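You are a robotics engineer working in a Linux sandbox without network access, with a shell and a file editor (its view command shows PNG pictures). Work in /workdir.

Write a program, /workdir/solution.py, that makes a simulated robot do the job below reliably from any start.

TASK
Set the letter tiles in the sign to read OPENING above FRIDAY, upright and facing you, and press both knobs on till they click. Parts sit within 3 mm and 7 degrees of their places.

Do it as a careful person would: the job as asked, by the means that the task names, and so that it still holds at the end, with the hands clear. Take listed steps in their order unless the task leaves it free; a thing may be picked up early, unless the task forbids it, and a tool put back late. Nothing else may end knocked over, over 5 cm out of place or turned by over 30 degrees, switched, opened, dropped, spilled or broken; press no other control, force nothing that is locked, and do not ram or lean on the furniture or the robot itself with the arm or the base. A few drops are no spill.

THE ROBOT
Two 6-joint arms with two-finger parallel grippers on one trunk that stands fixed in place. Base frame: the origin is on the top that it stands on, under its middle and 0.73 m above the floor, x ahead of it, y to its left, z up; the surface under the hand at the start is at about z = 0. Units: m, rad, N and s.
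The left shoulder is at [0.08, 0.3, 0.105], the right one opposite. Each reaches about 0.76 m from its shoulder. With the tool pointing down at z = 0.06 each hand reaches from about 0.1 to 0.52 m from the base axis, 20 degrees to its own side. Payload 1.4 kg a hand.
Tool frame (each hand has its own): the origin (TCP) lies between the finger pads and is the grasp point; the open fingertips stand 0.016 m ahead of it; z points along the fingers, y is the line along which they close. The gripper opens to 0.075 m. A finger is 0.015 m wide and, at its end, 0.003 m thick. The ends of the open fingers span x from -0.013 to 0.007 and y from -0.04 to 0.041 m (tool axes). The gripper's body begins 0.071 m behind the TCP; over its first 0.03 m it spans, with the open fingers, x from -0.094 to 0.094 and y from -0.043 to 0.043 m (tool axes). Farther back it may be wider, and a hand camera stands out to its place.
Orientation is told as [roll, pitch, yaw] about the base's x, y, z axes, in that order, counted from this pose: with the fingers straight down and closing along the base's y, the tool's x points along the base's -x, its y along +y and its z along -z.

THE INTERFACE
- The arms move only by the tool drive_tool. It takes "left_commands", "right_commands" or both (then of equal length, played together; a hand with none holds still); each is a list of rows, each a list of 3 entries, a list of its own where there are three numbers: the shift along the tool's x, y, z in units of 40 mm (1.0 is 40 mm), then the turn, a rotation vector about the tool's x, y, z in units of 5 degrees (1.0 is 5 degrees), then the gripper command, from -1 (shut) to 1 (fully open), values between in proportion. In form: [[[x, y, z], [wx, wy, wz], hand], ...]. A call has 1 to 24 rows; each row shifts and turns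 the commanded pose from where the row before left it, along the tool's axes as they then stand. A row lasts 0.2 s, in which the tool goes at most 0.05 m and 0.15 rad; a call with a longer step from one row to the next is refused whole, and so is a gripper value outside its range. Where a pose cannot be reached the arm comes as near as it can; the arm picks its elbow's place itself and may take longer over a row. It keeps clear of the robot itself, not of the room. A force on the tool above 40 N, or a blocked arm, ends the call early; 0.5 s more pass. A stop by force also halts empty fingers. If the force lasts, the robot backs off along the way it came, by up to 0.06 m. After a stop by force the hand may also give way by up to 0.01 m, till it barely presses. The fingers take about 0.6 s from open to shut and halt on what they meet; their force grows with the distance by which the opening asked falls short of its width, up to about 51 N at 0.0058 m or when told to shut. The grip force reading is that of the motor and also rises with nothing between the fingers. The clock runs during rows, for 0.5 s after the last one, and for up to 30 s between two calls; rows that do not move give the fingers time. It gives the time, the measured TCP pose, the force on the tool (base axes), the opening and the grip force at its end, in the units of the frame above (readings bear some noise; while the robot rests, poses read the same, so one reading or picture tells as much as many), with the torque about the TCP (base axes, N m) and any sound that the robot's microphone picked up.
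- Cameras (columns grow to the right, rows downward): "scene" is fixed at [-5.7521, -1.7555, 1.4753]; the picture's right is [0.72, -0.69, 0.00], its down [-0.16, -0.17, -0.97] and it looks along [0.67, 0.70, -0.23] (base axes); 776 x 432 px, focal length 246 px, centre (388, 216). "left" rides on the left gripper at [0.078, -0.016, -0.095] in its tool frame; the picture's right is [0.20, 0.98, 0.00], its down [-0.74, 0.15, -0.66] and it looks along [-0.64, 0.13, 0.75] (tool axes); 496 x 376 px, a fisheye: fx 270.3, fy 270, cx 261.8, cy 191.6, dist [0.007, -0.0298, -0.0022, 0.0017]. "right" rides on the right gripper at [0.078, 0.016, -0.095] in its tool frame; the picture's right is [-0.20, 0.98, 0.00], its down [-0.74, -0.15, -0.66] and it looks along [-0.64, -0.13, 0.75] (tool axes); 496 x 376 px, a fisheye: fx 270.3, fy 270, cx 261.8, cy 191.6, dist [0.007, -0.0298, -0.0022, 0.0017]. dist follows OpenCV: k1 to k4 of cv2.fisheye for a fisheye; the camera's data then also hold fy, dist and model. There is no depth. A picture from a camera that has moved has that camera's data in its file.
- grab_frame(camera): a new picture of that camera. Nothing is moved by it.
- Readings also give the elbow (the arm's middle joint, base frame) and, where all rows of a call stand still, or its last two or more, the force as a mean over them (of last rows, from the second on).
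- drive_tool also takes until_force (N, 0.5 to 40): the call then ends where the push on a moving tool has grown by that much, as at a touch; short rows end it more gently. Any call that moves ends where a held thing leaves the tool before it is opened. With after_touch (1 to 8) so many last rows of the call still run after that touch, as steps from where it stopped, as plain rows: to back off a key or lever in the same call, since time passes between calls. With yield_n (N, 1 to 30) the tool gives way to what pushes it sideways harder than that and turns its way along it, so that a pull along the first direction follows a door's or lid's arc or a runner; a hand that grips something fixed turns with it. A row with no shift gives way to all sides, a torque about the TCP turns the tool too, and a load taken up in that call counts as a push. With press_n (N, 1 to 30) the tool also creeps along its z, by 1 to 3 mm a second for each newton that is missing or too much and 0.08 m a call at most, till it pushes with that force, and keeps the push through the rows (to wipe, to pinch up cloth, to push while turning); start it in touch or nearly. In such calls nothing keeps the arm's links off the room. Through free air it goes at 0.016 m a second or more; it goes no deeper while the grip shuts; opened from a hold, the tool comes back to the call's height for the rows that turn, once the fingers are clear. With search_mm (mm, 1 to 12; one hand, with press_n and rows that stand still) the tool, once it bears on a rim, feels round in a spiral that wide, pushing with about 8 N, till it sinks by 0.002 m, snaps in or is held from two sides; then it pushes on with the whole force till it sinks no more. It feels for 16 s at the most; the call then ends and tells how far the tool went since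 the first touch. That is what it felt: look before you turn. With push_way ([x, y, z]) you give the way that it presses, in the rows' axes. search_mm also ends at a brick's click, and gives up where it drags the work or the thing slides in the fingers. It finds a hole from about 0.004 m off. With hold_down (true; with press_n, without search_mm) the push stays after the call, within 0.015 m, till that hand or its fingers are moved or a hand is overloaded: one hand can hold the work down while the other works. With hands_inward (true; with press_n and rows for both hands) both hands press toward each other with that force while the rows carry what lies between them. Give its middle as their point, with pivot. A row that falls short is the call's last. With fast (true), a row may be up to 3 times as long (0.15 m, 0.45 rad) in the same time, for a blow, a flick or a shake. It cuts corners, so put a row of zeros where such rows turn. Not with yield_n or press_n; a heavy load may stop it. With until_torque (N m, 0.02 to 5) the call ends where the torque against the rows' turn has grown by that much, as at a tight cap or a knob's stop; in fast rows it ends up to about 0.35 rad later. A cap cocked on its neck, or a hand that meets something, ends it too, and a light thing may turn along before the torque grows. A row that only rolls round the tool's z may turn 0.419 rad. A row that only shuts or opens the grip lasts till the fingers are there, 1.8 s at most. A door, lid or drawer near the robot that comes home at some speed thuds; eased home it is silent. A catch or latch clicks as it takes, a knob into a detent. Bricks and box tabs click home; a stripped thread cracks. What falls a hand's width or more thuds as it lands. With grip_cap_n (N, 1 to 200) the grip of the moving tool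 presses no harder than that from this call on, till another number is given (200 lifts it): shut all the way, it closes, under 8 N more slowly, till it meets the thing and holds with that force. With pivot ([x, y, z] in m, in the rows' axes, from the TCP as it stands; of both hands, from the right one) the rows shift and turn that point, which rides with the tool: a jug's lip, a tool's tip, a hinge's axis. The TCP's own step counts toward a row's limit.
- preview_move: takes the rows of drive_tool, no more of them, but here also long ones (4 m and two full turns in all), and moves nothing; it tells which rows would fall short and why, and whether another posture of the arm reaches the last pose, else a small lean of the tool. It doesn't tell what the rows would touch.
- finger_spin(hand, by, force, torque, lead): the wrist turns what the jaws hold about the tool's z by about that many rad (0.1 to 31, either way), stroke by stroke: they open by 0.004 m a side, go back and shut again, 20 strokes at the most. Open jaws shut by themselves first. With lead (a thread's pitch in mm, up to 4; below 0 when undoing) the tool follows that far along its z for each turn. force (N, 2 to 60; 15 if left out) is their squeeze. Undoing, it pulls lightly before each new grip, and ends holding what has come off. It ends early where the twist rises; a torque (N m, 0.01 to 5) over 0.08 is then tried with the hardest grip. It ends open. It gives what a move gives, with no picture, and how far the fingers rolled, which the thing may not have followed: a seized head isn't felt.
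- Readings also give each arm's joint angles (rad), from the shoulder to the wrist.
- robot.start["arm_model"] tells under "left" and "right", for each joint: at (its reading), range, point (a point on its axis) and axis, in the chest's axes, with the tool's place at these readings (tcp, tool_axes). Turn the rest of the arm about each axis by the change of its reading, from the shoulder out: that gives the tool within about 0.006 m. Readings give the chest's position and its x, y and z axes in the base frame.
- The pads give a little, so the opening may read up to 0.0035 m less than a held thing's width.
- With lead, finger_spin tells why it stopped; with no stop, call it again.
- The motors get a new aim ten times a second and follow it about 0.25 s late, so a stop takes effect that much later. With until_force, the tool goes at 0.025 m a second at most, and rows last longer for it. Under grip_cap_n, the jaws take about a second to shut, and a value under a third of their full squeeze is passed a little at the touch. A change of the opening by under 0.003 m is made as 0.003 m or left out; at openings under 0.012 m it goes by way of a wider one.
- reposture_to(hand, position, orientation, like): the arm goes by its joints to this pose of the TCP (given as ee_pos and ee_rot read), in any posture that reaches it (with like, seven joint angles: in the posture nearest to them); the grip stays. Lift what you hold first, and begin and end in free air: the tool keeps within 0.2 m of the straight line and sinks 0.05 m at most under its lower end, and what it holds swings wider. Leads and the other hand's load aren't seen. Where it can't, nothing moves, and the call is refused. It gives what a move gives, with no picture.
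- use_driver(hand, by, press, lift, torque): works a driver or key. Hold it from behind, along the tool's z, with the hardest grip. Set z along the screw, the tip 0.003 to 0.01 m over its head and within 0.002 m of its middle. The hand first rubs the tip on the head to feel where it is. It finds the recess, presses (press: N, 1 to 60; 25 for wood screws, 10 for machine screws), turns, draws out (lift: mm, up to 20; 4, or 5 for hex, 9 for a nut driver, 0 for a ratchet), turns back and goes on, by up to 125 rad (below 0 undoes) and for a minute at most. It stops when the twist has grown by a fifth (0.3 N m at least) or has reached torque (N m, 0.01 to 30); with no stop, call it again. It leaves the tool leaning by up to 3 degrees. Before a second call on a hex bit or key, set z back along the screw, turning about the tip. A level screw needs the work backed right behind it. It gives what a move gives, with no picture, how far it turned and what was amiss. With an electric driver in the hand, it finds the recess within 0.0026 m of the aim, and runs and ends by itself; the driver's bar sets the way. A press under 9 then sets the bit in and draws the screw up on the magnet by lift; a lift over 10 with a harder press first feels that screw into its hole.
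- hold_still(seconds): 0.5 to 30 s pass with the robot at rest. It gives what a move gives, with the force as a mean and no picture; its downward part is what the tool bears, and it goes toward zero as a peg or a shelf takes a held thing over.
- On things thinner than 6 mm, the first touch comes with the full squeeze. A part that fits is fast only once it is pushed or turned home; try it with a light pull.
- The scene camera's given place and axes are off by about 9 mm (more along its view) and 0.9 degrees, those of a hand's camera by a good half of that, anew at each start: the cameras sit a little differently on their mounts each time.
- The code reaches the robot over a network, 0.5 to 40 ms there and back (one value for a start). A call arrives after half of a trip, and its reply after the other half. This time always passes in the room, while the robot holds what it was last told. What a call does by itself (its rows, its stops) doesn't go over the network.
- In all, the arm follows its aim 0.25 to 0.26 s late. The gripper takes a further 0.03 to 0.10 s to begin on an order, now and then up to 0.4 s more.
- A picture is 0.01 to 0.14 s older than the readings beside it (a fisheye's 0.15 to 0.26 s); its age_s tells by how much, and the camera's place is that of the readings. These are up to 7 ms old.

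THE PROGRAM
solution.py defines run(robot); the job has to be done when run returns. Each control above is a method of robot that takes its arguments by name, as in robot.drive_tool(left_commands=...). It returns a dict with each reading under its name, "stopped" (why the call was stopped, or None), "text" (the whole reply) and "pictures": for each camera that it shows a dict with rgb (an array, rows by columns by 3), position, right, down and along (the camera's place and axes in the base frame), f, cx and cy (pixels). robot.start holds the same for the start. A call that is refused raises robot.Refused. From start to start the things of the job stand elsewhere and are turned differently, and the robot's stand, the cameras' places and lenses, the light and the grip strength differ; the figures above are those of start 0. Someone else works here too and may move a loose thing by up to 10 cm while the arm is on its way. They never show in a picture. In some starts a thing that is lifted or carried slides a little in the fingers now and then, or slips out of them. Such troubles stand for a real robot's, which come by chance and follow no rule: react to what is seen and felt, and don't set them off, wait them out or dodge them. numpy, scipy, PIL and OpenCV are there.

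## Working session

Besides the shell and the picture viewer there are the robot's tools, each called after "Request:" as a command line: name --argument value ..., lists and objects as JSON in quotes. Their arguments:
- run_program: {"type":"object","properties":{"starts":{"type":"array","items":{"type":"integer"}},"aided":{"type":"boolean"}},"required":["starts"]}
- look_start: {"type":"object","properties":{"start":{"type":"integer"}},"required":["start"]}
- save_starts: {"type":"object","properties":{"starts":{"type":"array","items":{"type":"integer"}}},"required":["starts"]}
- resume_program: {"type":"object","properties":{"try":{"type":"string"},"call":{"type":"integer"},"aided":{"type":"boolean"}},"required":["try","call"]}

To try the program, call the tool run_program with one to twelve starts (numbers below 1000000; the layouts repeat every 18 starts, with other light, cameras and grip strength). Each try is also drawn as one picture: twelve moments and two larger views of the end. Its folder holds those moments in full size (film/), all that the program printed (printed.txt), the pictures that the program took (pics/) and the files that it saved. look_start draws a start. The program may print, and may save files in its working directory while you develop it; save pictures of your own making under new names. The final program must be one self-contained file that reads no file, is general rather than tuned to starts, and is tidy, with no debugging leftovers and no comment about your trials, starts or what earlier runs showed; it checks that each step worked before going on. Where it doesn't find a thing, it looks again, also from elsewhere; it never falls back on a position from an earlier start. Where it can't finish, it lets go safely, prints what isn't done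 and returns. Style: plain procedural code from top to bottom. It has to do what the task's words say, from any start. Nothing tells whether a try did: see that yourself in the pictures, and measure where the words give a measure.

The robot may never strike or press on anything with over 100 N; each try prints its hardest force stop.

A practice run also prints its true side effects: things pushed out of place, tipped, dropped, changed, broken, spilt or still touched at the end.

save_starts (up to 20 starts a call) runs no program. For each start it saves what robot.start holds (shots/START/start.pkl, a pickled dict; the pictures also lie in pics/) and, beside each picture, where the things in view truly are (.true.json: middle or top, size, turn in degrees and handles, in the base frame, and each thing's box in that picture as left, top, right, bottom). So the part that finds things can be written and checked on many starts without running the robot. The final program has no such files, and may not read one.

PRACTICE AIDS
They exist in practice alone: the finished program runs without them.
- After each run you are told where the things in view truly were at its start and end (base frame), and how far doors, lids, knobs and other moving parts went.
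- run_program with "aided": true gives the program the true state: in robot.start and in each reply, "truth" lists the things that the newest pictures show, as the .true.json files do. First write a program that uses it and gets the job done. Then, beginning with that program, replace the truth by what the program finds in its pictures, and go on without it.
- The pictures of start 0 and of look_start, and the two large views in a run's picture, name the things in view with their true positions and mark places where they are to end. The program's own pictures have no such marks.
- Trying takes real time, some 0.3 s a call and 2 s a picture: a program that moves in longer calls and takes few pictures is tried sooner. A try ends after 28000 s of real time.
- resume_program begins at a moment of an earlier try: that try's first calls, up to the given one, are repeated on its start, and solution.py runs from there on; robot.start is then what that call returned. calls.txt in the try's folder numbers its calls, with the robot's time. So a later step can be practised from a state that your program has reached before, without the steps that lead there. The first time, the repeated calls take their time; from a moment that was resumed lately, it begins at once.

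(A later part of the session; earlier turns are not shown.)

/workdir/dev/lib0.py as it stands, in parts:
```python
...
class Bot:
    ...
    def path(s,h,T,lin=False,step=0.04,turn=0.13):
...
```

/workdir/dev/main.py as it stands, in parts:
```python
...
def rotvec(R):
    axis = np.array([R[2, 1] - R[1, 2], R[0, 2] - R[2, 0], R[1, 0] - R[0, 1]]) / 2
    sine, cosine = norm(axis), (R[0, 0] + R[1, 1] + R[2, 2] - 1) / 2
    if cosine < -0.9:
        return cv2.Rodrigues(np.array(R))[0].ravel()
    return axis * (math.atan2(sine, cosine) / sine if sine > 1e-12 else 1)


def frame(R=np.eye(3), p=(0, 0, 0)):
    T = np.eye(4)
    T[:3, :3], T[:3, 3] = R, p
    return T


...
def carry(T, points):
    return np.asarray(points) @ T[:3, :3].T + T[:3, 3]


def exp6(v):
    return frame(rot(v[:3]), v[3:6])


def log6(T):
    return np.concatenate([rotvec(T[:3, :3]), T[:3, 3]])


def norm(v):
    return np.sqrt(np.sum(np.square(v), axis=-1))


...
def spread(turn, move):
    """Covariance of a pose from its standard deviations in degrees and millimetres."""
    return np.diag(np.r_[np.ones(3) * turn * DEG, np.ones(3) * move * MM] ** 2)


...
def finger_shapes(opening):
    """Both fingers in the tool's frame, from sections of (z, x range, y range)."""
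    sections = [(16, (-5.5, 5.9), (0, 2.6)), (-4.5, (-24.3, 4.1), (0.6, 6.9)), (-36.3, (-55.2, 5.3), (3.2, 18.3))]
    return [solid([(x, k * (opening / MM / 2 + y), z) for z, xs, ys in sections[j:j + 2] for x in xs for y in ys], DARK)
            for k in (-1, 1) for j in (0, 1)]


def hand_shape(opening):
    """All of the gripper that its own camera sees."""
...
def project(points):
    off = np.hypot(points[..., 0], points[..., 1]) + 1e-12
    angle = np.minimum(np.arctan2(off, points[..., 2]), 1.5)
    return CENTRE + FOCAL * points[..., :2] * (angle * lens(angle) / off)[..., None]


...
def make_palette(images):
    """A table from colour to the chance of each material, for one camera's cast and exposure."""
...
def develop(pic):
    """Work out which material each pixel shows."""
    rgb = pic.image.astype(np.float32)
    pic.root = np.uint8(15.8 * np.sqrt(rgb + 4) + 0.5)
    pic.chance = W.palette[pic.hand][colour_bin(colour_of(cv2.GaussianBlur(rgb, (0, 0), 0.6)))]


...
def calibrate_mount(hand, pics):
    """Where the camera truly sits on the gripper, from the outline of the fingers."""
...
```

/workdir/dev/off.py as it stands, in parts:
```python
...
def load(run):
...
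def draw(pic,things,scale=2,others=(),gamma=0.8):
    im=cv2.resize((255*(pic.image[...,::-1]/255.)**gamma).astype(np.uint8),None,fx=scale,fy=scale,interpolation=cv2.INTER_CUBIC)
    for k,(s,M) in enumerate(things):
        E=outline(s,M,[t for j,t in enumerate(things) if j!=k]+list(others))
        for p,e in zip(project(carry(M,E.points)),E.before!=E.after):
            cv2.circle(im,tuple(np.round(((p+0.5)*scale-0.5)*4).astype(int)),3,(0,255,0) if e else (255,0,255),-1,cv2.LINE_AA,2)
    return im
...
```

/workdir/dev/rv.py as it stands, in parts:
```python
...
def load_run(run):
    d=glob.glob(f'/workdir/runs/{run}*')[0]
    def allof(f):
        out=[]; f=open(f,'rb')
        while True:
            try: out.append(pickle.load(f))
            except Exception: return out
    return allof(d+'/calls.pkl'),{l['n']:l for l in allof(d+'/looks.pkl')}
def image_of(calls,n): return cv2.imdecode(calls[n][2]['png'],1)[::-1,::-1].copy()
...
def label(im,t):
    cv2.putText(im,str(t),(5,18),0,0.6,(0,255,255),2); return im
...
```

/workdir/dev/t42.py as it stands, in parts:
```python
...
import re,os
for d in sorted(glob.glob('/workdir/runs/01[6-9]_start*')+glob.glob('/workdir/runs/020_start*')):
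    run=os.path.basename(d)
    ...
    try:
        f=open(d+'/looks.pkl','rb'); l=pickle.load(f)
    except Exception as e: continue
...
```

```bash
cd /workdir/dev; cat > t43.py <<'EOF'
from rv import *
def raw_survey(run):
    calls,looks=load_run(run); first=min(looks); P=[]
    for n,c in enumerate(calls[:first]):
        if c[0]=='drive_tool': last=c[2]
        if c[0]=='grab_frame':
            h=c[1]['camera']
            P.append(Record(hand=h,image=image_of(calls,n),opening=last[h+'_opening'],n=n))
    W.palette={h:make_palette([p.image for p in P if p.hand==h]) for h in SIDE}
    for p in P: develop(p)
    return P,looks[first]['mount']
def means(P,hand):
    out=[]
    for wide in (True,False):
        group=[p for p in P if p.hand==hand and (p.opening>0.05)==wide]
        group=sorted(group,key=lambda pic:-pic.chance[70:250,80:400,TABLE].mean())[:3]
        out.append(Record(opening=np.mean([p.opening for p in group]),**{layer:np.uint8(np.mean([vars(pic)[layer] for pic in group],0,np.float32)) for layer in ("chance","root","image")}))
    return out
if __name__=='__main__':
    P,mount=raw_survey(sys.argv[1]); hand=sys.argv[2]; ims=[]
    for m in means(P,hand):
        print(m.opening)
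        ims.append(draw(m,[(finger_shapes(m.opening),inv(mount[hand]))],3)[90:800,150:1350])
    cv2.imwrite('/tmp/v.png',np.vstack(ims))
EOF
python3 t43.py 020_start146 right
```

```text
0.075
0.0152
```

View /tmp/v.png

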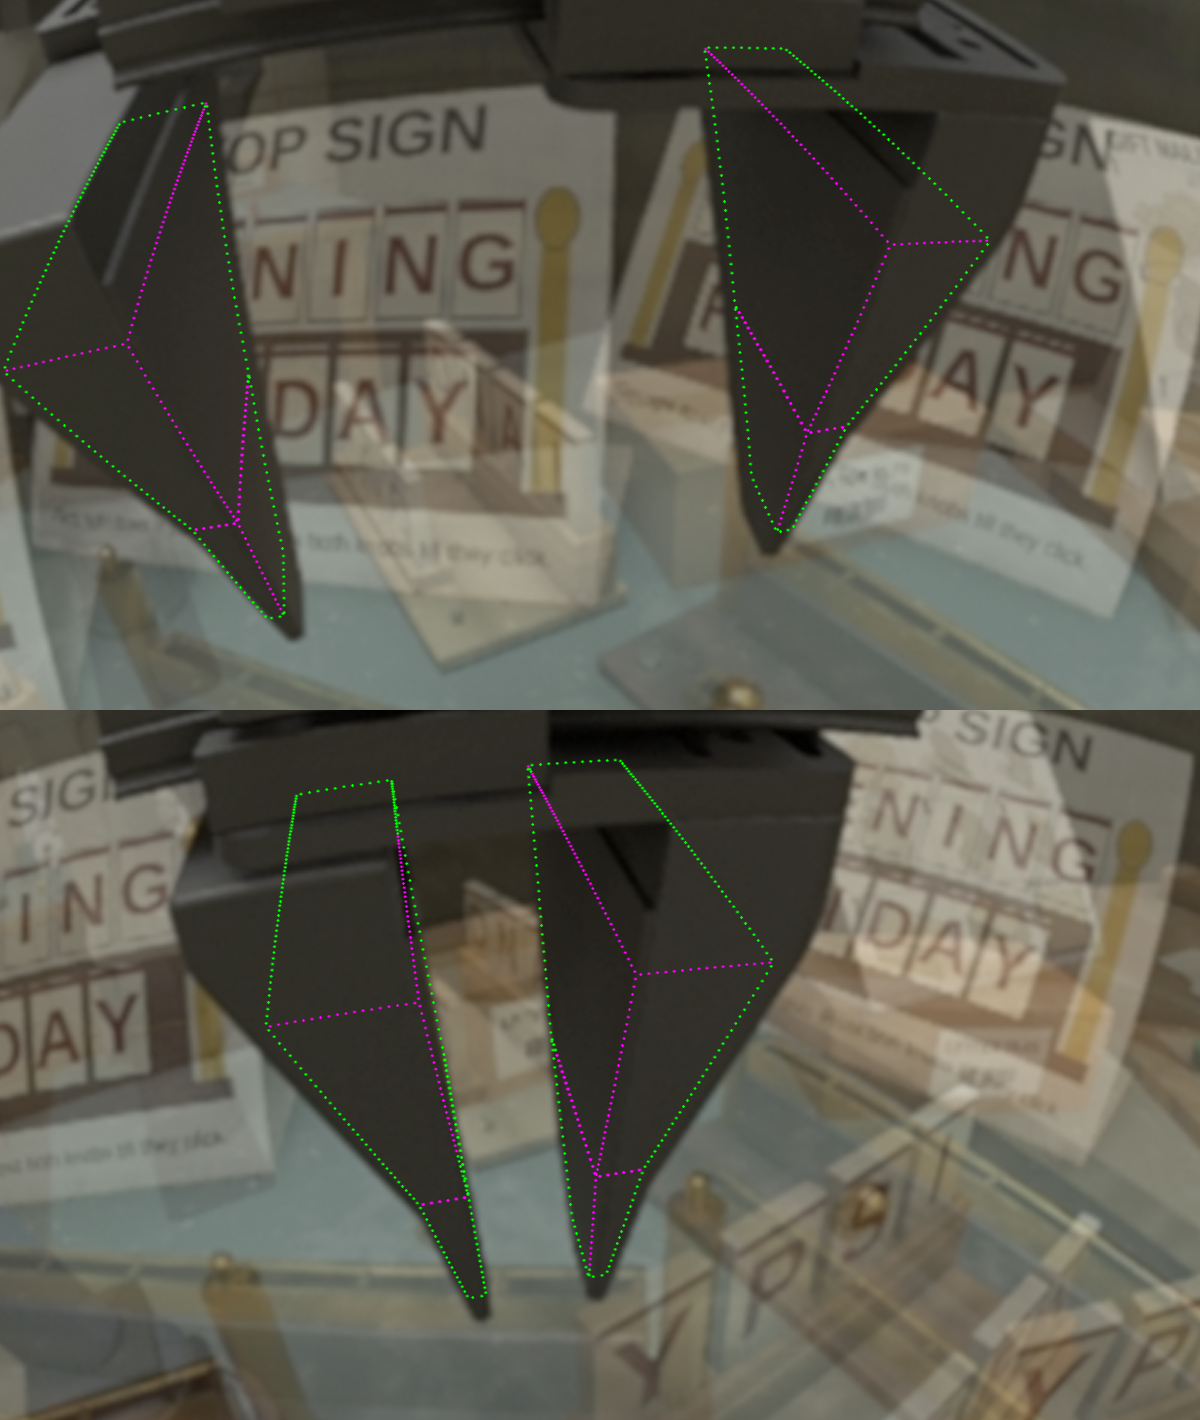

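```bash
cd /workdir/dev; cat > t44.py <<'EOF'
from t43 import *
import os
out={}
seen=set()
for d in sorted(glob.glob('/workdir/runs/01[2-9]_start*')+glob.glob('/workdir/runs/020_start*'),reverse=True):
    run=os.path.basename(d); s=int(run.split('start')[1].split('_')[0])
    if s in seen or not os.path.exists(d+'/looks.pkl'): continue
    try: P,mount=raw_survey(run)
    except Exception as e: print(run,'skip',repr(e)[:50]); continue
    if len(P)<22: continue
    seen.add(s)
    pickle.dump(([(p.hand,p.image,p.opening) for p in P[:22]],mount),open(f'/tmp/cal_{s}.pkl','wb'))
print(sorted(seen))
EOF
time python3 t44.py 2>&1 | tail -5
```

```text
013_start12 skip ValueError('min() iterable argument is empty')
012_start2 skip ValueError('min() iterable argument is empty')
012_start1 skip ValueError('min() iterable argument is empty')
012_start0 skip ValueError('min() iterable argument is empty')
[36, 37, 38, 39, 41, 42, 44, 45, 46, 48, 51, 52, 54, 55, 63, 67, 70, 108, 109, 110, 112, 114, 116, 117, 120, 121, 124, 126, 127, 128, 129, 130, 131, 132, 133, 134, 135, 136, 137, 138, 139, 140, 141, 142, 144, 145, 146]
real	0m45.360s
user	0m42.771s
sys	0m2.291s
```

```bash
cd /workdir/dev; cat > t45.py <<'EOF'
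from rv import *
import re
def cal_pics(s):
    L,mount=pickle.load(open(f'/tmp/cal_{s}.pkl','rb'))
    P=[Record(hand=h,image=im,opening=o) for h,im,o in L]
    W.palette={h:make_palette([p.image for p in P if p.hand==h]) for h in SIDE}
    for p in P: develop(p)
    return P,mount
def given_of(hand):
    side = SIDE[hand]
    axes = np.array([[-side * 0.2025, 0.739, -0.643], [-0.9792, -side * 0.153, side * 0.133], [0, 0.656, 0.754]])
    return frame(rot(rotvec(axes)), (0.078, -side * 0.016, -0.095))
def mean_of(P,hand,wide):
    group=[p for p in P if p.hand==hand and (p.opening>0.05)==wide]
    dark=np.uint8(np.mean([p.chance[...,DARK] for p in group],0))
    chance=np.zeros_like(group[0].chance); chance[...,DARK]=dark; chance[...,TABLE]=255-dark
    return Record(chance=chance,root=np.uint8(np.mean([p.root for p in group],0,np.float32)),opening=np.mean([p.opening for p in group]))
def calib(P,hand,verbose=False):
    given=given_of(hand)
    lever = np.stack([log6(given @ exp6(1e-5 * axis) @ inv(given)) / 1e-5 for axis in np.eye(6)], 1)
    cov0=lever @ spread(0.5, np.array([4, 4, 10])) @ lever.T
    means=[mean_of(P,hand,w) for w in (True,False)]
    res=[]
    for along,down in itertools.product((0,-0.015,0.015),(0,-0.006,0.006)):
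        a=fit(means[0],finger_shapes(means[0].opening),inv(given),cov0,reach=16,start=lever[:,5]*along+lever[:,4]*down)
        b=fit(means[1],finger_shapes(means[1].opening),a.M,np.linalg.inv(np.linalg.inv(cov0)+a.info),reach=5)
        res.append((a.support+b.support,a.good,b.good,log6(inv(given)@inv(b.M))/([DEG]*3+[MM]*3),inv(b.M)))
    return res
STARTS=sorted(int(re.findall(r'\d+',f)[0]) for f in glob.glob('/tmp/cal_*.pkl'))
if __name__=='__main__':
  for s in (eval(sys.argv[1]) if len(sys.argv)>1 else STARTS):
    P,mount=cal_pics(s); W.mount={}
    for h in SIDE:
        g=calibrate_mount(h,P); old=log6(inv(given_of(h))@W.mount[h])/([DEG]*3+[MM]*3)
        res=calib(P,h); best=max(res,key=lambda r:r[0])
        agree=sum(norm(r[3][3:]-best[3][3:])<1.5 for r in res)
        print(s,h[0],'old',np.round(old,1),round(g,2),'new',np.round(best[3],1),np.round(best[:3],2),agree,'<<<' if norm(old[3:]-best[3][3:])>2 else '',flush=True)
EOF
(python3 t45.py "STARTS[::2]" > /tmp/a.txt &  python3 t45.py "STARTS[1::2]" > /tmp/b.txt; wait); cat /tmp/a.txt /tmp/b.txt | sort -n | sed 's/  */ /g'
```

```text
36 l old [ 0.3 -0.3 -0.2 -6.8 0.5 6. ] 0.71 new [ 0.2 -0.3 -0.2 -6.7 0.3 5.8] [0.37 0.66 0.73] 9 
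36 r old [ 0.4 0.1 0.2 -0. -0.5 -2.4] 0.65 new [ 0.4 0.1 0.2 0. -0.3 -2.3] [0.48 0.67 0.65] 9 
37 l old [-0. 0.2 -0. 3.7 3.2 -4.7] 0.53 new [ 0. 0.2 -0. 3.8 3.2 -5. ] [0.46 0.66 0.58] 9 
37 r old [ 0.1 0.1 0. -0.3 2. -3.8] 0.63 new [ 0. 0. 0.1 -0.2 1.9 -3.8] [0.46 0.63 0.67] 9 
38 l old [-0.1 0.1 -0.2 2.5 3.3 -3.6] 0.59 new [-0. 0. -0.2 2.7 3.3 -3.7] [0.39 0.67 0.59] 9 
38 r old [ 0.1 0.3 -0.1 -1.7 1.7 9.7] 0.48 new [ 0.1 0.4 -0.1 -2. 1.8 9.9] [0.42 0.63 0.59] 9 
39 l old [ 0. -0.4 0.2 0.6 0.7 -1.6] 0.59 new [ 0. -0.4 0.2 0.7 0.6 -1.8] [0.4 0.66 0.59] 9 
39 r old [ 0.1 -0.2 -0.1 4.3 -0.1 2.1] 0.65 new [ 0.1 -0.3 -0. 4.3 -0. 2.2] [0.42 0.67 0.68] 9 
41 l old [-0.1 -0.3 -0. 1.6 -1.7 9.8] 0.55 new [ 0. -0.3 0. 1.6 -1.8 9.6] [0.37 0.66 0.59] 9 
41 r old [-0.1 0.1 0.3 -2.6 1.9 -9.2] 0.57 new [-0.1 0.1 0.3 -2.6 2.1 -8.9] [0.51 0.71 0.59] 9 
42 l old [ -0. -0.1 0.4 5. 1.6 -10.2] 0.57 new [ 0.1 -0.1 0.4 5.1 1.7 -10.2] [0.44 0.68 0.57] 9 
42 r old [ 0.1 0.4 0.2 -0. 0. 4.4] 0.65 new [0.1 0.3 0.2 0.2 0.1 4.5] [0.48 0.66 0.65] 9 
44 l old [ 0.2 -0.3 0.7 2.3 0.6 0.8] 0.58 new [ 0.3 -0.2 0.8 2.2 0.6 0.6] [0.35 0.66 0.58] 9 
44 r old [ 0.1 0.1 0.2 -2.1 -0.9 0.9] 0.54 new [ 0.1 0.1 0.2 -2.2 -0.9 0.9] [0.48 0.66 0.58] 9 
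45 l old [ 0.2 -0.1 0.1 2. 1.4 11.3] 0.57 new [ 0.2 -0.1 0.1 2. 1.2 11.1] [0.34 0.63 0.56] 9 
45 r old [ 0.1 0.2 0. -0.4 -2.2 5.9] 0.58 new [ 0.1 0.2 0. -0.4 -2.1 5.9] [0.51 0.66 0.66] 9 
46 l old [ 0.2 -0.2 0.3 0.6 -0.3 12.2] 0.63 new [ 0.2 -0.3 0.2 0.8 -0.5 12.1] [0.33 0.61 0.62] 9 
46 r old [ 0.2 -0.4 -0.3 -2.5 3.4 -10.1] 0.58 new [ 0.2 -0.5 -0.2 -2.4 3.5 -10. ] [0.48 0.69 0.61] 9 
48 l old [-0.1 -0.2 0.3 -1. -0. 0.2] 0.71 new [-0.1 -0.2 0.3 -1. -0.2 -0. ] [0.35 0.64 0.72] 9 
48 r old [ 0.1 0. 0. 2.6 -0.5 -0.9] 0.63 new [ 0.1 -0. 0. 2.6 -0.4 -0.9] [0.49 0.64 0.7 ] 9 
51 l old [ 0.1 0.1 0.1 1.3 -2.6 -1.4] 0.6 new [ 0.1 -0. 0.1 1.5 -2.6 -1.4] [0.46 0.65 0.63] 9 
51 r old [ 0. 0.1 0.3 -3.7 2.4 8.3] 0.56 new [ 0. 0.1 0.3 -3.6 2.5 8.4] [0.45 0.66 0.58] 9 
52 l old [ 0.1 -0.8 0.1 3.7 2.9 1.4] 0.52 new [ 0.1 -0.8 0.1 3.6 2.9 1.3] [0.41 0.67 0.57] 9 
52 r old [ 0.2 0.1 0.2 -3.1 1.8 4. ] 0.59 new [ 0.3 0. 0.3 -2.8 2. 4.1] [0.48 0.67 0.59] 9 
54 l old [ 0. -0.3 0.3 -0.8 1.9 8.1] 0.74 new [ 0.1 -0.2 0.3 -0.9 1.8 8. ] [0.37 0.66 0.74] 9 
54 r old [ 0.2 -0. -0. 5.1 1. 12.9] 0.71 new [ 0.2 0. -0.1 5. 1. 12.9] [0.47 0.66 0.73] 9 
55 l old [-0.1 -0.1 0.1 -1.1 -0.6 -9. ] 0.66 new [ 0.3 -0.3 0.2 -0.6 -0.6 -11.1] [0.47 0.66 0.66] 9 <<<
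55 r old [ 0.1 -0.3 0.1 0.7 -3.7 -1.8] 0.7 new [ 0.1 -0.3 0.1 0.6 -3.5 -1.5] [0.54 0.63 0.7 ] 9 
63 l old [ 0. -0.3 0.1 0.9 -3.9 4.1] 0.57 new [ 0.1 -0.4 0. 1.1 -3.9 4.1] [0.33 0.66 0.64] 9 
63 r old [ 0. 0.2 0.3 -5.9 -3.6 1.5] 0.55 new [ 0.1 0.2 0.3 -5.8 -3.5 1.6] [0.46 0.69 0.55] 9 
67 l old [-0.5 0.1 -0.4 0.9 1.5 10.8] 0.01 new [-0. -0.4 -0.3 -0.6 0.1 1.1] [0.36 0.66 0.73] 9 <<<
67 r old [-0. 0.1 -0.1 6.3 4.6 0.6] 0.69 new [-0. 0. -0.1 6.4 4.7 0.6] [0.51 0.67 0.72] 9 
70 l old [-0.2 -0.2 0.4 1.4 -0.8 8.4] 0.53 new [-0.2 -0.3 0.4 1.5 -0.7 8.3] [0.37 0.67 0.61] 9 
70 r old [ 0. 0.1 -0.1 1.5 7.6 0.8] 0.63 new [0. 0.1 0.1 1.6 7.7 0.9] [0.51 0.67 0.71] 9 
108 l old [ 0.2 -0.2 -0.1 3. -1.8 -5.1] 0.56 new [ 0.2 -0.1 -0.1 2.9 -1.8 -5.3] [0.39 0.66 0.56] 9 
108 r old [ 0. 0.3 0.1 -0.3 2.5 7.4] 0.58 new [ 0. 0.3 0.2 -0.3 2.6 7.5] [0.47 0.66 0.64] 9 
109 l old [-0.2 -0.1 0.3 0.6 4.8 -2.2] 0.54 new [-0.1 -0.1 0.3 0.7 4.7 -2.6] [0.38 0.66 0.64] 9 
109 r old [-0. 0.2 -0.1 -2. 1.3 1. ] 0.59 new [-0.1 0.1 -0.1 -2. 1.3 1.2] [0.45 0.61 0.6 ] 9 
110 l old [ 0.1 -0.2 0.6 -1.1 -3.4 7.1] 0.58 new [ 0.1 -0.2 0.6 -1.1 -3.6 6.9] [0.43 0.65 0.71] 9 
110 r old [ 0. -0. -0. 0.3 -1. -9.2] 0.57 new [ 0.1 0.1 -0.1 0.1 -0.9 -9.4] [0.49 0.7 0.64] 9 
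112 l old [-0.4 0. 0.1 1. 6.2 1.9] 0.59 new [-0.3 -0. 0.1 1.1 6.1 1.4] [0.33 0.64 0.61] 9 
112 r old [ 0.2 0.1 -0.4 -10.1 -4.5 12.4] 0.56 new [ 0.2 -0.2 -0.4 -9.5 -4.6 12.4] [0.47 0.67 0.55] 9 
114 l old [ 0.3 -0.2 0.7 6. 0.6 -8.9] 0.55 new [ 0.4 -0.3 0.7 6.3 0.6 -9. ] [0.44 0.68 0.56] 9 
114 r old [-0. 0. -0.1 1. 1.1 20.4] 0.69 new [-0. -0. -0.1 1. 1.1 20.5] [0.47 0.62 0.72] 9 
116 l old [-0.1 0.1 0.9 6.4 0.4 3.5] 0.56 new [-0.3 0.1 0.7 6.5 0.6 5. ] [0.25 0.65 0.55] 9 
116 r old [ 0.1 0.1 -0.2 -1.3 3.1 3.8] 0.56 new [ 0.1 0. -0.1 -1.3 3.1 3.9] [0.49 0.67 0.6 ] 9 
117 l old [-0.1 -0.1 0.8 -1.1 -0.3 15.4] 0.57 new [-0.1 -0.2 0.7 -0.9 -0.4 15.4] [0.34 0.6 0.72] 9 
117 r old [ 0.1 0.2 -0. -1.4 3. 3. ] 0.55 new [ 0.1 0.1 -0. -1.2 3.2 3.2] [0.44 0.66 0.59] 9 
120 l old [-0.6 -0. -0.5 -1.6 -1. 10.7] 0.17 new [-0.5 0.2 0.3 -0.5 -1.6 13.5] [0.22 0.4 0.61] 9 <<<
120 r old [ 0.1 -0.1 -0.2 -2.4 3. -0.5] 0.55 new [ 0.1 -0.1 -0.2 -2.3 2.9 -0.6] [0.49 0.67 0.59] 9 
121 l old [-0.1 -0.4 0.4 0.2 -0.4 3.5] 0.64 new [-0.7 -0.1 -0.1 0.3 1.3 10.6] [0.18 0.49 0.42] 9 <<<
121 r old [ 0.3 0. -0.3 -3. -0.4 -10.8] 0.57 new [ 0.3 0. -0.3 -3. -0.5 -10.8] [0.52 0.7 0.57] 9 
124 l old [-0. 0. -0.2 3.6 -3.3 7.2] 0.55 new [-0. 0. -0.2 3.7 -3.4 7.2] [0.43 0.66 0.57] 9 
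124 r old [ 0.1 0.4 -0.3 0.9 0.8 1.1] 0.71 new [ 0.1 0.3 -0.2 1.1 0.8 1.3] [0.52 0.67 0.75] 9 
126 l old [ 0.2 -0. -0. 3.7 -3.7 7. ] 0.55 new [ 0.1 -0. 0. 3.7 -3.9 7. ] [0.37 0.66 0.56] 9 
126 r old [ 0.1 0.1 -0.6 1.5 -0.8 0.2] 0.72 new [ 0.1 0.2 -0.6 1.1 -0.6 0.6] [0.54 0.66 0.73] 9 
127 l old [ 0.3 -0.4 0.2 -2.5 -4.4 14.3] 0.62 new [ 0.3 -0.4 0.2 -2.5 -4.5 14.1] [0.45 0.65 0.7 ] 9 
127 r old [ 0.1 0.1 0.2 -1.7 -5.5 -10.4] 0.63 new [ 0.2 -0. 0.3 -1.5 -5.1 -10.3] [0.5 0.71 0.63] 9 
128 l old [-0. 0.2 0.7 0.6 -0.2 -9.7] 0.64 new [-0. 0.1 0.8 0.7 -0.4 -9.8] [0.38 0.71 0.64] 9 
128 r old [-0.2 0.4 -0.1 -1.8 4.1 16.9] 0.49 new [-0.2 0.4 -0.1 -1.8 4.1 17.1] [0.4 0.65 0.55] 9 
129 l old [-0.1 -0.1 0.3 -2. 1.5 4. ] 0.73 new [-0.1 -0.2 0.3 -1.9 1.4 3.9] [0.42 0.67 0.74] 9 
129 r old [ 0.3 0.2 0.1 -3.2 -1.7 -2.1] 0.57 new [ 0.3 0.1 0.1 -3. -1.7 -1.9] [0.49 0.66 0.57] 9 
130 l old [ 0. -0.7 0.3 1.3 -1.7 -0.4] 0.57 new [ 0. -0.6 0.4 1.2 -1.8 -0.5] [0.37 0.66 0.58] 9 
130 r old [ 0. -0. 0. -5.5 3.4 0.7] 0.56 new [-0. -0.2 0. -5.2 3.4 0.8] [0.47 0.67 0.57] 9 
131 l old [-0.2 -0.1 -0. -4.5 -0.3 3.6] 0.6 new [-0.1 -0.2 -0. -4.3 -0.4 3.5] [0.38 0.66 0.68] 9 
131 r old [ 0.1 0.3 -0.3 -6.9 3.8 5.9] 0.54 new [ 0.1 0.1 -0.3 -6.5 3.8 5.9] [0.45 0.67 0.57] 9 
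132 l old [ 0.2 -0.1 0.2 -6. -0.4 9.9] 0.7 new [ 0.2 -0.2 0.2 -5.8 -0.5 9.8] [0.44 0.66 0.73] 9 
132 r old [ 0.1 0.2 0.6 -0.2 1.1 5.1] 0.67 new [ 0.1 0.1 0.6 -0. 1.2 5.1] [0.48 0.67 0.69] 9 
133 l old [ 0.2 -0.4 -0. -1.4 3.3 -9.7] 0.64 new [ 0.2 -0.4 -0. -1.3 3.3 -9.9] [0.39 0.67 0.66] 9 
133 r old [ 0.2 0.2 -0.2 1.3 -0.1 -9.3] 0.7 new [ 0.2 0.1 -0.1 1.6 -0.2 -9. ] [0.53 0.66 0.7 ] 9 
134 l old [-0.1 -0.2 0. -0.8 3.4 9.9] 0.69 new [-0.1 -0.3 0. -0.6 3.3 9.8] [0.35 0.67 0.68] 9 
134 r old [-0.3 -0.1 0. 4.2 6. 3.4] 0.63 new [-0.2 -0.1 0. 4.2 6. 3.4] [0.53 0.66 0.7 ] 9 
135 l old [-0.4 0.1 -0.4 1.1 -1.9 13.7] 0.2 new [-0.1 -0.1 -0.1 2.9 -1.8 16.2] [0.21 0.37 0.57] 9 <<<
135 r old [ 0.6 0.1 -0.4 -2.8 -5.7 -7.9] 0.57 new [ 0.5 0.1 -0.3 -2.9 -5.7 -7.4] [0.48 0.71 0.58] 9 
136 l old [ 0.1 -0.1 -0. 3.5 1.5 3.2] 0.57 new [ 0.1 -0.1 -0. 3.6 1.5 3.2] [0.34 0.67 0.58] 9 
136 r old [-0. 0.5 0.3 0.8 -2.7 4. ] 0.66 new [-0.1 0.5 0.4 0.8 -2.8 4.3] [0.5 0.66 0.7 ] 9 
137 l old [ 0.1 -0.9 0.2 -0.3 4.6 -3.2] 0.59 new [ 0. -0.9 0.1 -0.4 4.3 -3.4] [0.37 0.66 0.59] 9 
137 r old [-0. 0.1 -0.4 -1.5 5.8 -1.1] 0.55 new [-0.1 0.1 -0.4 -1.4 5.7 -1. ] [0.43 0.66 0.6 ] 9 
138 l old [-0. -0.1 -0. -1.9 2.1 -8.5] 0.71 new [ 0. -0. -0. -2.1 2.3 -8.5] [0.35 0.66 0.72] 9 
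138 r old [ 0.2 0.3 0. 1.9 1.9 -5.8] 0.65 new [ 0.2 0.2 0.1 2. 2. -5.9] [0.52 0.66 0.73] 9 
139 l old [ 0.2 -0.1 0.5 4.4 -1.5 7.1] 0.57 new [ 0.2 -0.1 0.6 4.3 -1.5 7. ] [0.35 0.64 0.58] 9 
139 r old [ 0.1 0.4 -0.3 -4.8 -0.2 1.3] 0.55 new [ 0.1 0.4 -0.3 -4.8 -0.2 1.3] [0.45 0.67 0.57] 9 
140 l old [ 0. 0. 0.1 1.3 2.4 -8.7] 0.56 new [ 0.1 0. 0.1 1.3 2.5 -8.8] [0.42 0.67 0.59] 9 
140 r old [ 0.3 0.3 -0.2 -2.3 -2.7 2.1] 0.58 new [ 0.3 0.3 -0.1 -2. -2.7 2.3] [0.46 0.64 0.58] 9 
141 l old [-0. -0.2 0.7 -2.7 -0.8 6.1] 0.68 new [-0. -0.2 0.7 -2.7 -0.9 5.9] [0.45 0.66 0.72] 9 
141 r old [-0.2 -0.1 0.1 0.1 -0.8 -9.7] 0.64 new [-0.1 -0.1 0. 0.1 -0.5 -9.4] [0.49 0.7 0.64] 9 
142 l old [-0. -0.4 0.2 2.4 -1.4 0.3] 0.56 new [-0. -0.4 0.2 2.5 -1.6 0.1] [0.46 0.66 0.56] 9 
142 r old [ 0.2 0.3 0.1 3.4 0. -1.7] 0.67 new [ 0.2 0.3 0.2 3.4 -0. -1.7] [0.51 0.66 0.7 ] 9 
144 l old [ 0.1 -0.3 0.4 2.4 -2.7 13.7] 0.6 new [ 0.1 -0.2 0.5 2.3 -3. 13.5] [0.36 0.66 0.58] 9 
144 r old [ 0.1 0.1 0.1 -3.4 0.4 1.8] 0.56 new [ 0.1 0. 0.1 -3.3 0.4 1.9] [0.47 0.67 0.59] 9 
145 l old [-0.1 -0.1 0.2 2.6 2. 1.5] 0.55 new [-0.1 -0.2 0.2 2.7 1.9 1.2] [0.42 0.66 0.59] 9 
145 r old [-0.3 0.1 -0.2 -3.3 1.6 1.2] 0.55 new [ 0.2 0.4 -0.1 -3.9 1.7 -0.9] [0.44 0.63 0.57] 9 <<<
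146 l old [-0. -0.3 -0. -2.7 2.3 -0.2] 0.69 new [ 0.1 -0.4 -0.1 -2.5 2.3 -0.5] [0.39 0.64 0.73] 9 
146 r old [-0.3 -0.1 0. 3.2 -0.1 15.6] 0.41 new [-0.1 0.2 0.1 2.4 -4. 8.3] [0.43 0.66 0.69] 9 <<<
```

```bash
cd /workdir/dev; cat > t46.py <<'EOF'
from t45 import *
rows=[]
for s,h in ((67,'left'),(120,'left'),(121,'left'),(135,'left'),(146,'right'),(116,'left')):
    P,mount=cal_pics(s); row=[]
    group=[p for p in P if p.hand==h and p.opening>0.05]
    D=np.sort([p.chance[...,DARK] for p in group],0)
    row=[np.uint8(np.mean([p.image[...,::-1] for p in group],0))]+[cv2.cvtColor(np.uint8(v),cv2.COLOR_GRAY2BGR) for v in (D.mean(0),D[0],D[1])]
    rows.append(np.hstack([label(im[:290,30:450].copy(),s) for im in row]))
cv2.imwrite('/tmp/v.png',np.vstack(rows))
EOF
python3 t46.py
```

```text
(no output)
```

View /tmp/v.png

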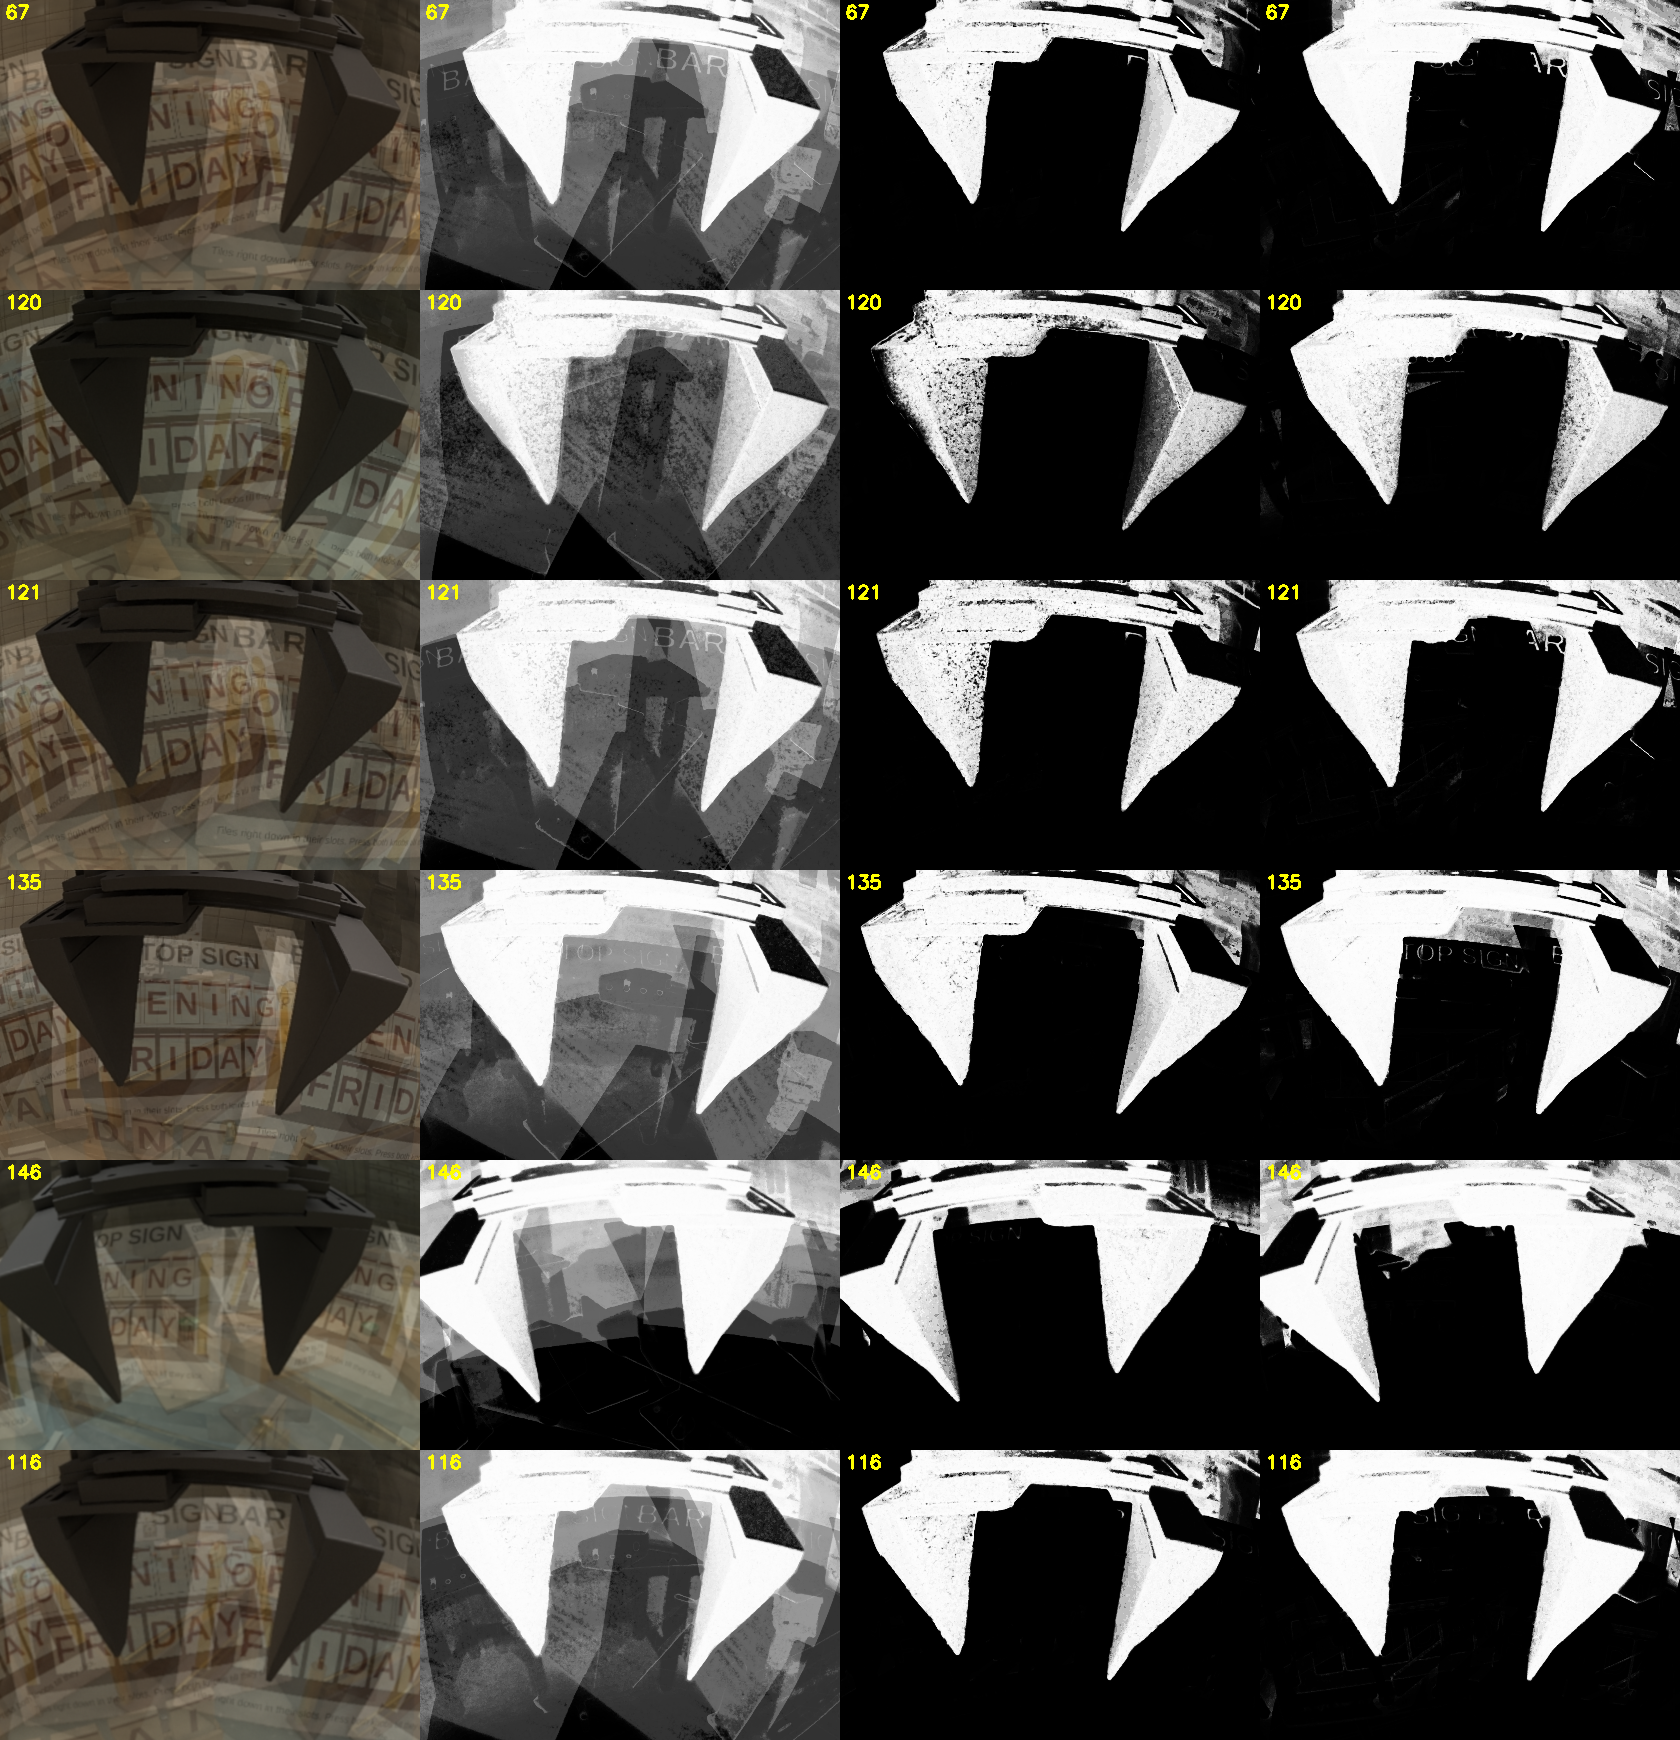

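```bash
cd /workdir/dev; cat > t47.py <<'EOF'
from t45 import *
def steady_of(P,hand,wide):
    group=[p for p in P if p.hand==hand and (p.opening>0.05)==wide]
    chance=np.zeros_like(group[0].chance)
    chance[...,DARK]=np.sort([p.chance[...,DARK] for p in group],0)[1]
    chance[...,TABLE]=255-chance[...,DARK]
    return Record(chance=chance,root=np.uint8(np.mean([p.root for p in group],0,np.float32)),opening=np.mean([p.opening for p in group]))
def tip_error(m,M):
    out=[]
    for k in (-1,1):
        p=project(carry(M,np.array([5.9,k*(m.opening/MM/2+1.3),16])*MM))
        x,y=np.int32(np.round(p))
        win=cv2.blur(m.chance[...,DARK],(2,2))[y-14:y+15,x-9:x+10]>127
        rows=np.flatnonzero(win.any(1))
        out.append(rows.max()+y-14-p[1] if len(rows) else -15)
    return out
def calib2(P,hand,mode):
    given=given_of(hand)
    lever = np.stack([log6(given @ exp6(1e-5 * axis) @ inv(given)) / 1e-5 for axis in np.eye(6)], 1)
    cov=lever @ spread(0.5, np.array([4, 4, 10])) @ lever.T
    means=[steady_of(P,hand,w) for w in (True,False)]; M=inv(given); goods=[]
    for m,reaches in zip(means,mode):
        g=hand_shape(m.opening); change=np.zeros(6)
        for reach in reaches:
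            seen=fit(m,g[:4],M,cov,[(g[4:],M@exp6(change))],reach,change); change=seen.change
        M,cov=seen.M,np.linalg.inv(np.linalg.inv(cov)+seen.info); goods+=[seen.good,seen.support]
    return M,goods,tip_error(means[0],M)+tip_error(means[1],M)
if __name__=='__main__':
  for s in (eval(sys.argv[1]) if len(sys.argv)>1 else STARTS):
    P,mount=cal_pics(s); W.mount={}
    for h in SIDE:
        old=log6(inv(given_of(h))@mount[h])/([DEG]*3+[MM]*3)
        M,goods,tips=calib2(P,h,((24,16,8),(5,)))
        new=log6(inv(given_of(h))@inv(M))/([DEG]*3+[MM]*3)
        print(s,h[0],np.round(new-old,1),np.round(goods,2),np.round(tips,1),'<<<' if norm(old[3:]-new[3:])>2 else '',flush=True)
EOF
(python3 t47.py "STARTS[::2]" > /tmp/a.txt &  python3 t47.py "STARTS[1::2]" > /tmp/b.txt; wait); cat /tmp/a.txt /tmp/b.txt | sort -n | sed 's/  */ /g' > /tmp/c.txt; head -24 /tmp/c.txt; grep '<<<' /tmp/c.txt
```

```text
36 l [-0.1 -0. 0. 0. -0.1 -0. ] [1. 0.27 0.96 0.33] [ 0. -0.1 -1.4 -1.1] 
36 r [-0. -0.1 0. 0.3 0.2 0.4] [0.99 0.3 0.98 0.33] [-0.4 0.6 0.1 1.2] 
37 l [ 0. -0. -0. -0. 0. -0.1] [1. 0.32 0.98 0.38] [ 0.2 0.1 -0.5 -0.6] 
37 r [-0.1 -0.1 0.1 0.2 -0.1 0.2] [0.96 0.28 0.99 0.32] [0.4 0.3 1.4 0.6] 
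38 l [ 0. -0. -0. 0. 0.1 0.1] [1. 0.27 0.99 0.35] [ 0.1 -0.5 -0.3 -0.5] 
38 r [-0. 0.1 0.1 -0.2 0.2 0.3] [0.94 0.27 0.98 0.34] [-0.8 0.3 0.1 0.5] 
39 l [-0. 0. 0. -0.1 -0.1 -0.1] [0.99 0.3 0.98 0.37] [ 0.4 -0.7 -0.4 -1.6] 
39 r [-0. -0. 0.1 0. 0.2 0.3] [1. 0.26 0.98 0.26] [0.4 0.6 0.9 1. ] 
41 l [ 0.1 0. -0. -0.1 0. -0.1] [0.99 0.27 0.96 0.32] [-1.2 -0.8 -1. -1.3] 
41 r [ 0. -0.1 -0. 0.2 0.3 0.5] [0.98 0.33 0.98 0.37] [-0.9 0.3 0.4 -0.4] 
42 l [-0. -0. -0. 0. 0. 0.2] [0.97 0.3 0.99 0.35] [-0. 0.2 -0.4 0.1] 
42 r [-0. -0.1 0. 0.3 0.1 0.3] [0.99 0.28 0.97 0.39] [-1.3 -0.7 -1.4 -0.7] 
44 l [ 0. 0.1 0. -0.1 0.1 0. ] [1. 0.29 0.98 0.34] [ 0.2 0.4 -1. -1.3] 
44 r [-0.1 -0. -0. 0. 0. 0.3] [0.99 0.3 0.98 0.36] [-0.7 0.6 -0.4 0.4] 
45 l [ 0. -0. -0. 0.1 -0.1 -0.1] [0.96 0.28 0.98 0.32] [-0.9 -0.9 -0.7 -1.1] 
45 r [-0. -0.1 0. 0.2 0. 0.1] [0.98 0.32 0.98 0.38] [-1.3 -0.7 -0.5 -0.8] 
46 l [-0.1 -0.1 -0. 0.1 -0.1 0.1] [0.98 0.25 0.99 0.31] [ 0.3 -0.6 -0.7 -1. ] 
46 r [-0.2 -0. 0.1 0.1 0. 0.8] [0.97 0.3 0.94 0.33] [ 0.4 -0.1 0.3 0.7] 
48 l [ 0. -0. -0. 0.1 -0. 0. ] [0.98 0.24 0.99 0.34] [ 1. -0. -1. -1.] 
48 r [-0.1 -0. 0. 0.1 -0. 0.2] [0.98 0.28 1. 0.37] [ 0.2 0.6 -0.2 -0.1] 
51 l [-0. -0. -0. 0. -0. 0.1] [0.98 0.3 0.97 0.35] [-0.7 0. -0.4 -1.3] 
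51 r [-0.1 -0.1 0. 0.3 -0. 0.2] [1. 0.28 0.98 0.32] [-0.6 0.1 -0.7 -0.4] 
52 l [-0. 0. 0. -0.1 -0. 0. ] [1. 0.3 0.96 0.34] [ 0.4 0.1 -0.1 -0.9] 
52 r [ 0.1 -0.2 0.1 0.4 0.3 0.2] [1. 0.31 1. 0.34] [-0. -0.4 0.1 0.8] 
67 l [ 0.4 -0.4 0.1 -1.5 -1.3 -9.6] [0.99 0.27 1. 0.38] [ 0. -0.1 -0.2 -0.8] <<<
120 l [ 0.8 -0.3 0.8 2. -2.3 -4.5] [0.93 0.21 0.96 0.3 ] [-0.3 0.3 -0.9 -1.6] <<<
135 l [ 0.6 0. 0.3 1.3 -2.4 -4.9] [0.99 0.27 0.97 0.32] [-0.2 -0.7 -1.1 -0.4] <<<
146 r [ 0.1 0.2 0. -0.6 -4. -7.1] [0.98 0.28 0.98 0.29] [-0.6 -0.5 -0.1 -0.7] <<<
```

```bash
cd /workdir/dev; python3 - <<'EOF'
import re,numpy as np
R=[]
for l in open('/tmp/c.txt'):
    g=re.findall(r'\[([^\]]*)\]',l); v=[np.array(x.split(),float) for x in g]
    R.append((l.split()[:2],v))
print(min(min(v[1][0],v[1][2]) for _,v in R), max(np.abs(v[2]).max() for _,v in R))
for n,v in sorted(R,key=lambda r:min(r[1][1][0],r[1][1][2]))[:5]: print(n,v)
for n,v in sorted(R,key=lambda r:-np.abs(r[1][2]).max())[:5]: print(n,v)
for n,v in sorted(R,key=lambda r:-np.linalg.norm(r[1][0][3:]))[4:10]: print(n,v)
EOF
cat sub.py
```

```text
0.91 2.1
['128', 'r'] [array([-0.2,  0. ,  0. , -0. , -0.1,  0.3]), array([0.91, 0.26, 0.94, 0.33]), array([-1.8, -0.7, -1.2, -1. ])]
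['117', 'l'] [array([-0. ,  0.1, -0.1, -0.1, -0.1,  0. ]), array([0.92, 0.25, 0.95, 0.29]), array([-0.9, -0.7, -1.2, -1.9])]
['114', 'r'] [array([-0.1, -0.1,  0.1,  0.2,  0.1,  0.4]), array([0.95, 0.26, 0.93, 0.33]), array([-0.7, -0.7, -1. , -1. ])]
['120', 'l'] [array([ 0.8, -0.3,  0.8,  2. , -2.3, -4.5]), array([0.93, 0.21, 0.96, 0.3 ]), array([-0.3,  0.3, -0.9, -1.6])]
['38', 'r'] [array([-0. ,  0.1,  0.1, -0.2,  0.2,  0.3]), array([0.94, 0.27, 0.98, 0.34]), array([-0.8,  0.3,  0.1,  0.5])]
['108', 'l'] [array([-0. ,  0. , -0. , -0.1, -0. ,  0. ]), array([0.98, 0.3 , 0.95, 0.35]), array([-0.5,  0.1, -1.1, -2.1])]
['117', 'l'] [array([-0. ,  0.1, -0.1, -0.1, -0.1,  0. ]), array([0.92, 0.25, 0.95, 0.29]), array([-0.9, -0.7, -1.2, -1.9])]
['128', 'r'] [array([-0.2,  0. ,  0. , -0. , -0.1,  0.3]), array([0.91, 0.26, 0.94, 0.33]), array([-1.8, -0.7, -1.2, -1. ])]
['110', 'l'] [array([-0. ,  0.1, -0. , -0.2, -0.1,  0.1]), array([0.99, 0.26, 0.96, 0.31]), array([-0.8,  0.2, -0.6, -1.7])]
['39', 'l'] [array([-0. ,  0. ,  0. , -0.1, -0.1, -0.1]), array([0.99, 0.3 , 0.98, 0.37]), array([ 0.4, -0.7, -0.4, -1.6])]
['145', 'r'] [array([ 0.4,  0.2,  0.1, -0.3,  0.1, -1.8]), array([0.98, 0.29, 0.98, 0.33]), array([ 0.1, -0.6,  1. , -0.1])]
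['55', 'l'] [array([ 0.3, -0.2,  0.1,  0.3, -0. , -1.8]), array([0.98, 0.31, 0.99, 0.37]), array([-0.3,  0.2, -0.7, -0.2])]
['127', 'r'] [array([ 0.1, -0.2, -0.1,  0.6,  0.7,  0.6]), array([0.97, 0.3 , 0.97, 0.36]), array([-0.8,  0.4,  0.2,  0.3])]
['135', 'r'] [array([-0.2,  0.1,  0.1, -0.1,  0.1,  1. ]), array([0.97, 0.3 , 0.97, 0.37]), array([-0.2,  0.2, -0.2, -0.1])]
['124', 'r'] [array([-0. , -0.2,  0.1,  0.4,  0.3,  0.7]), array([1.  , 0.29, 1.  , 0.39]), array([-0.8, -0.1,  0.1,  0.1])]
['55', 'r'] [array([-0.1, -0.2,  0. ,  0.5,  0.3,  0.6]), array([0.97, 0.28, 0.99, 0.36]), array([-0.4,  0.6,  0. , -0.1])]
def sub(f,*pairs):
    p='/workdir/src/'+f; s=open(p).read()
    for a,b in pairs:
        assert s.count(a)==1,(f,a,s.count(a)); s=s.replace(a,b)
    open(p,'w').write(s)
def cut(f,first,last,new):
    p='/workdir/src/'+f; s=open(p).read()
    a=s.index(first); b=s.index(last,a+1) if last else len(s)
    open(p,'w').write(s[:a]+new+s[b:])
```

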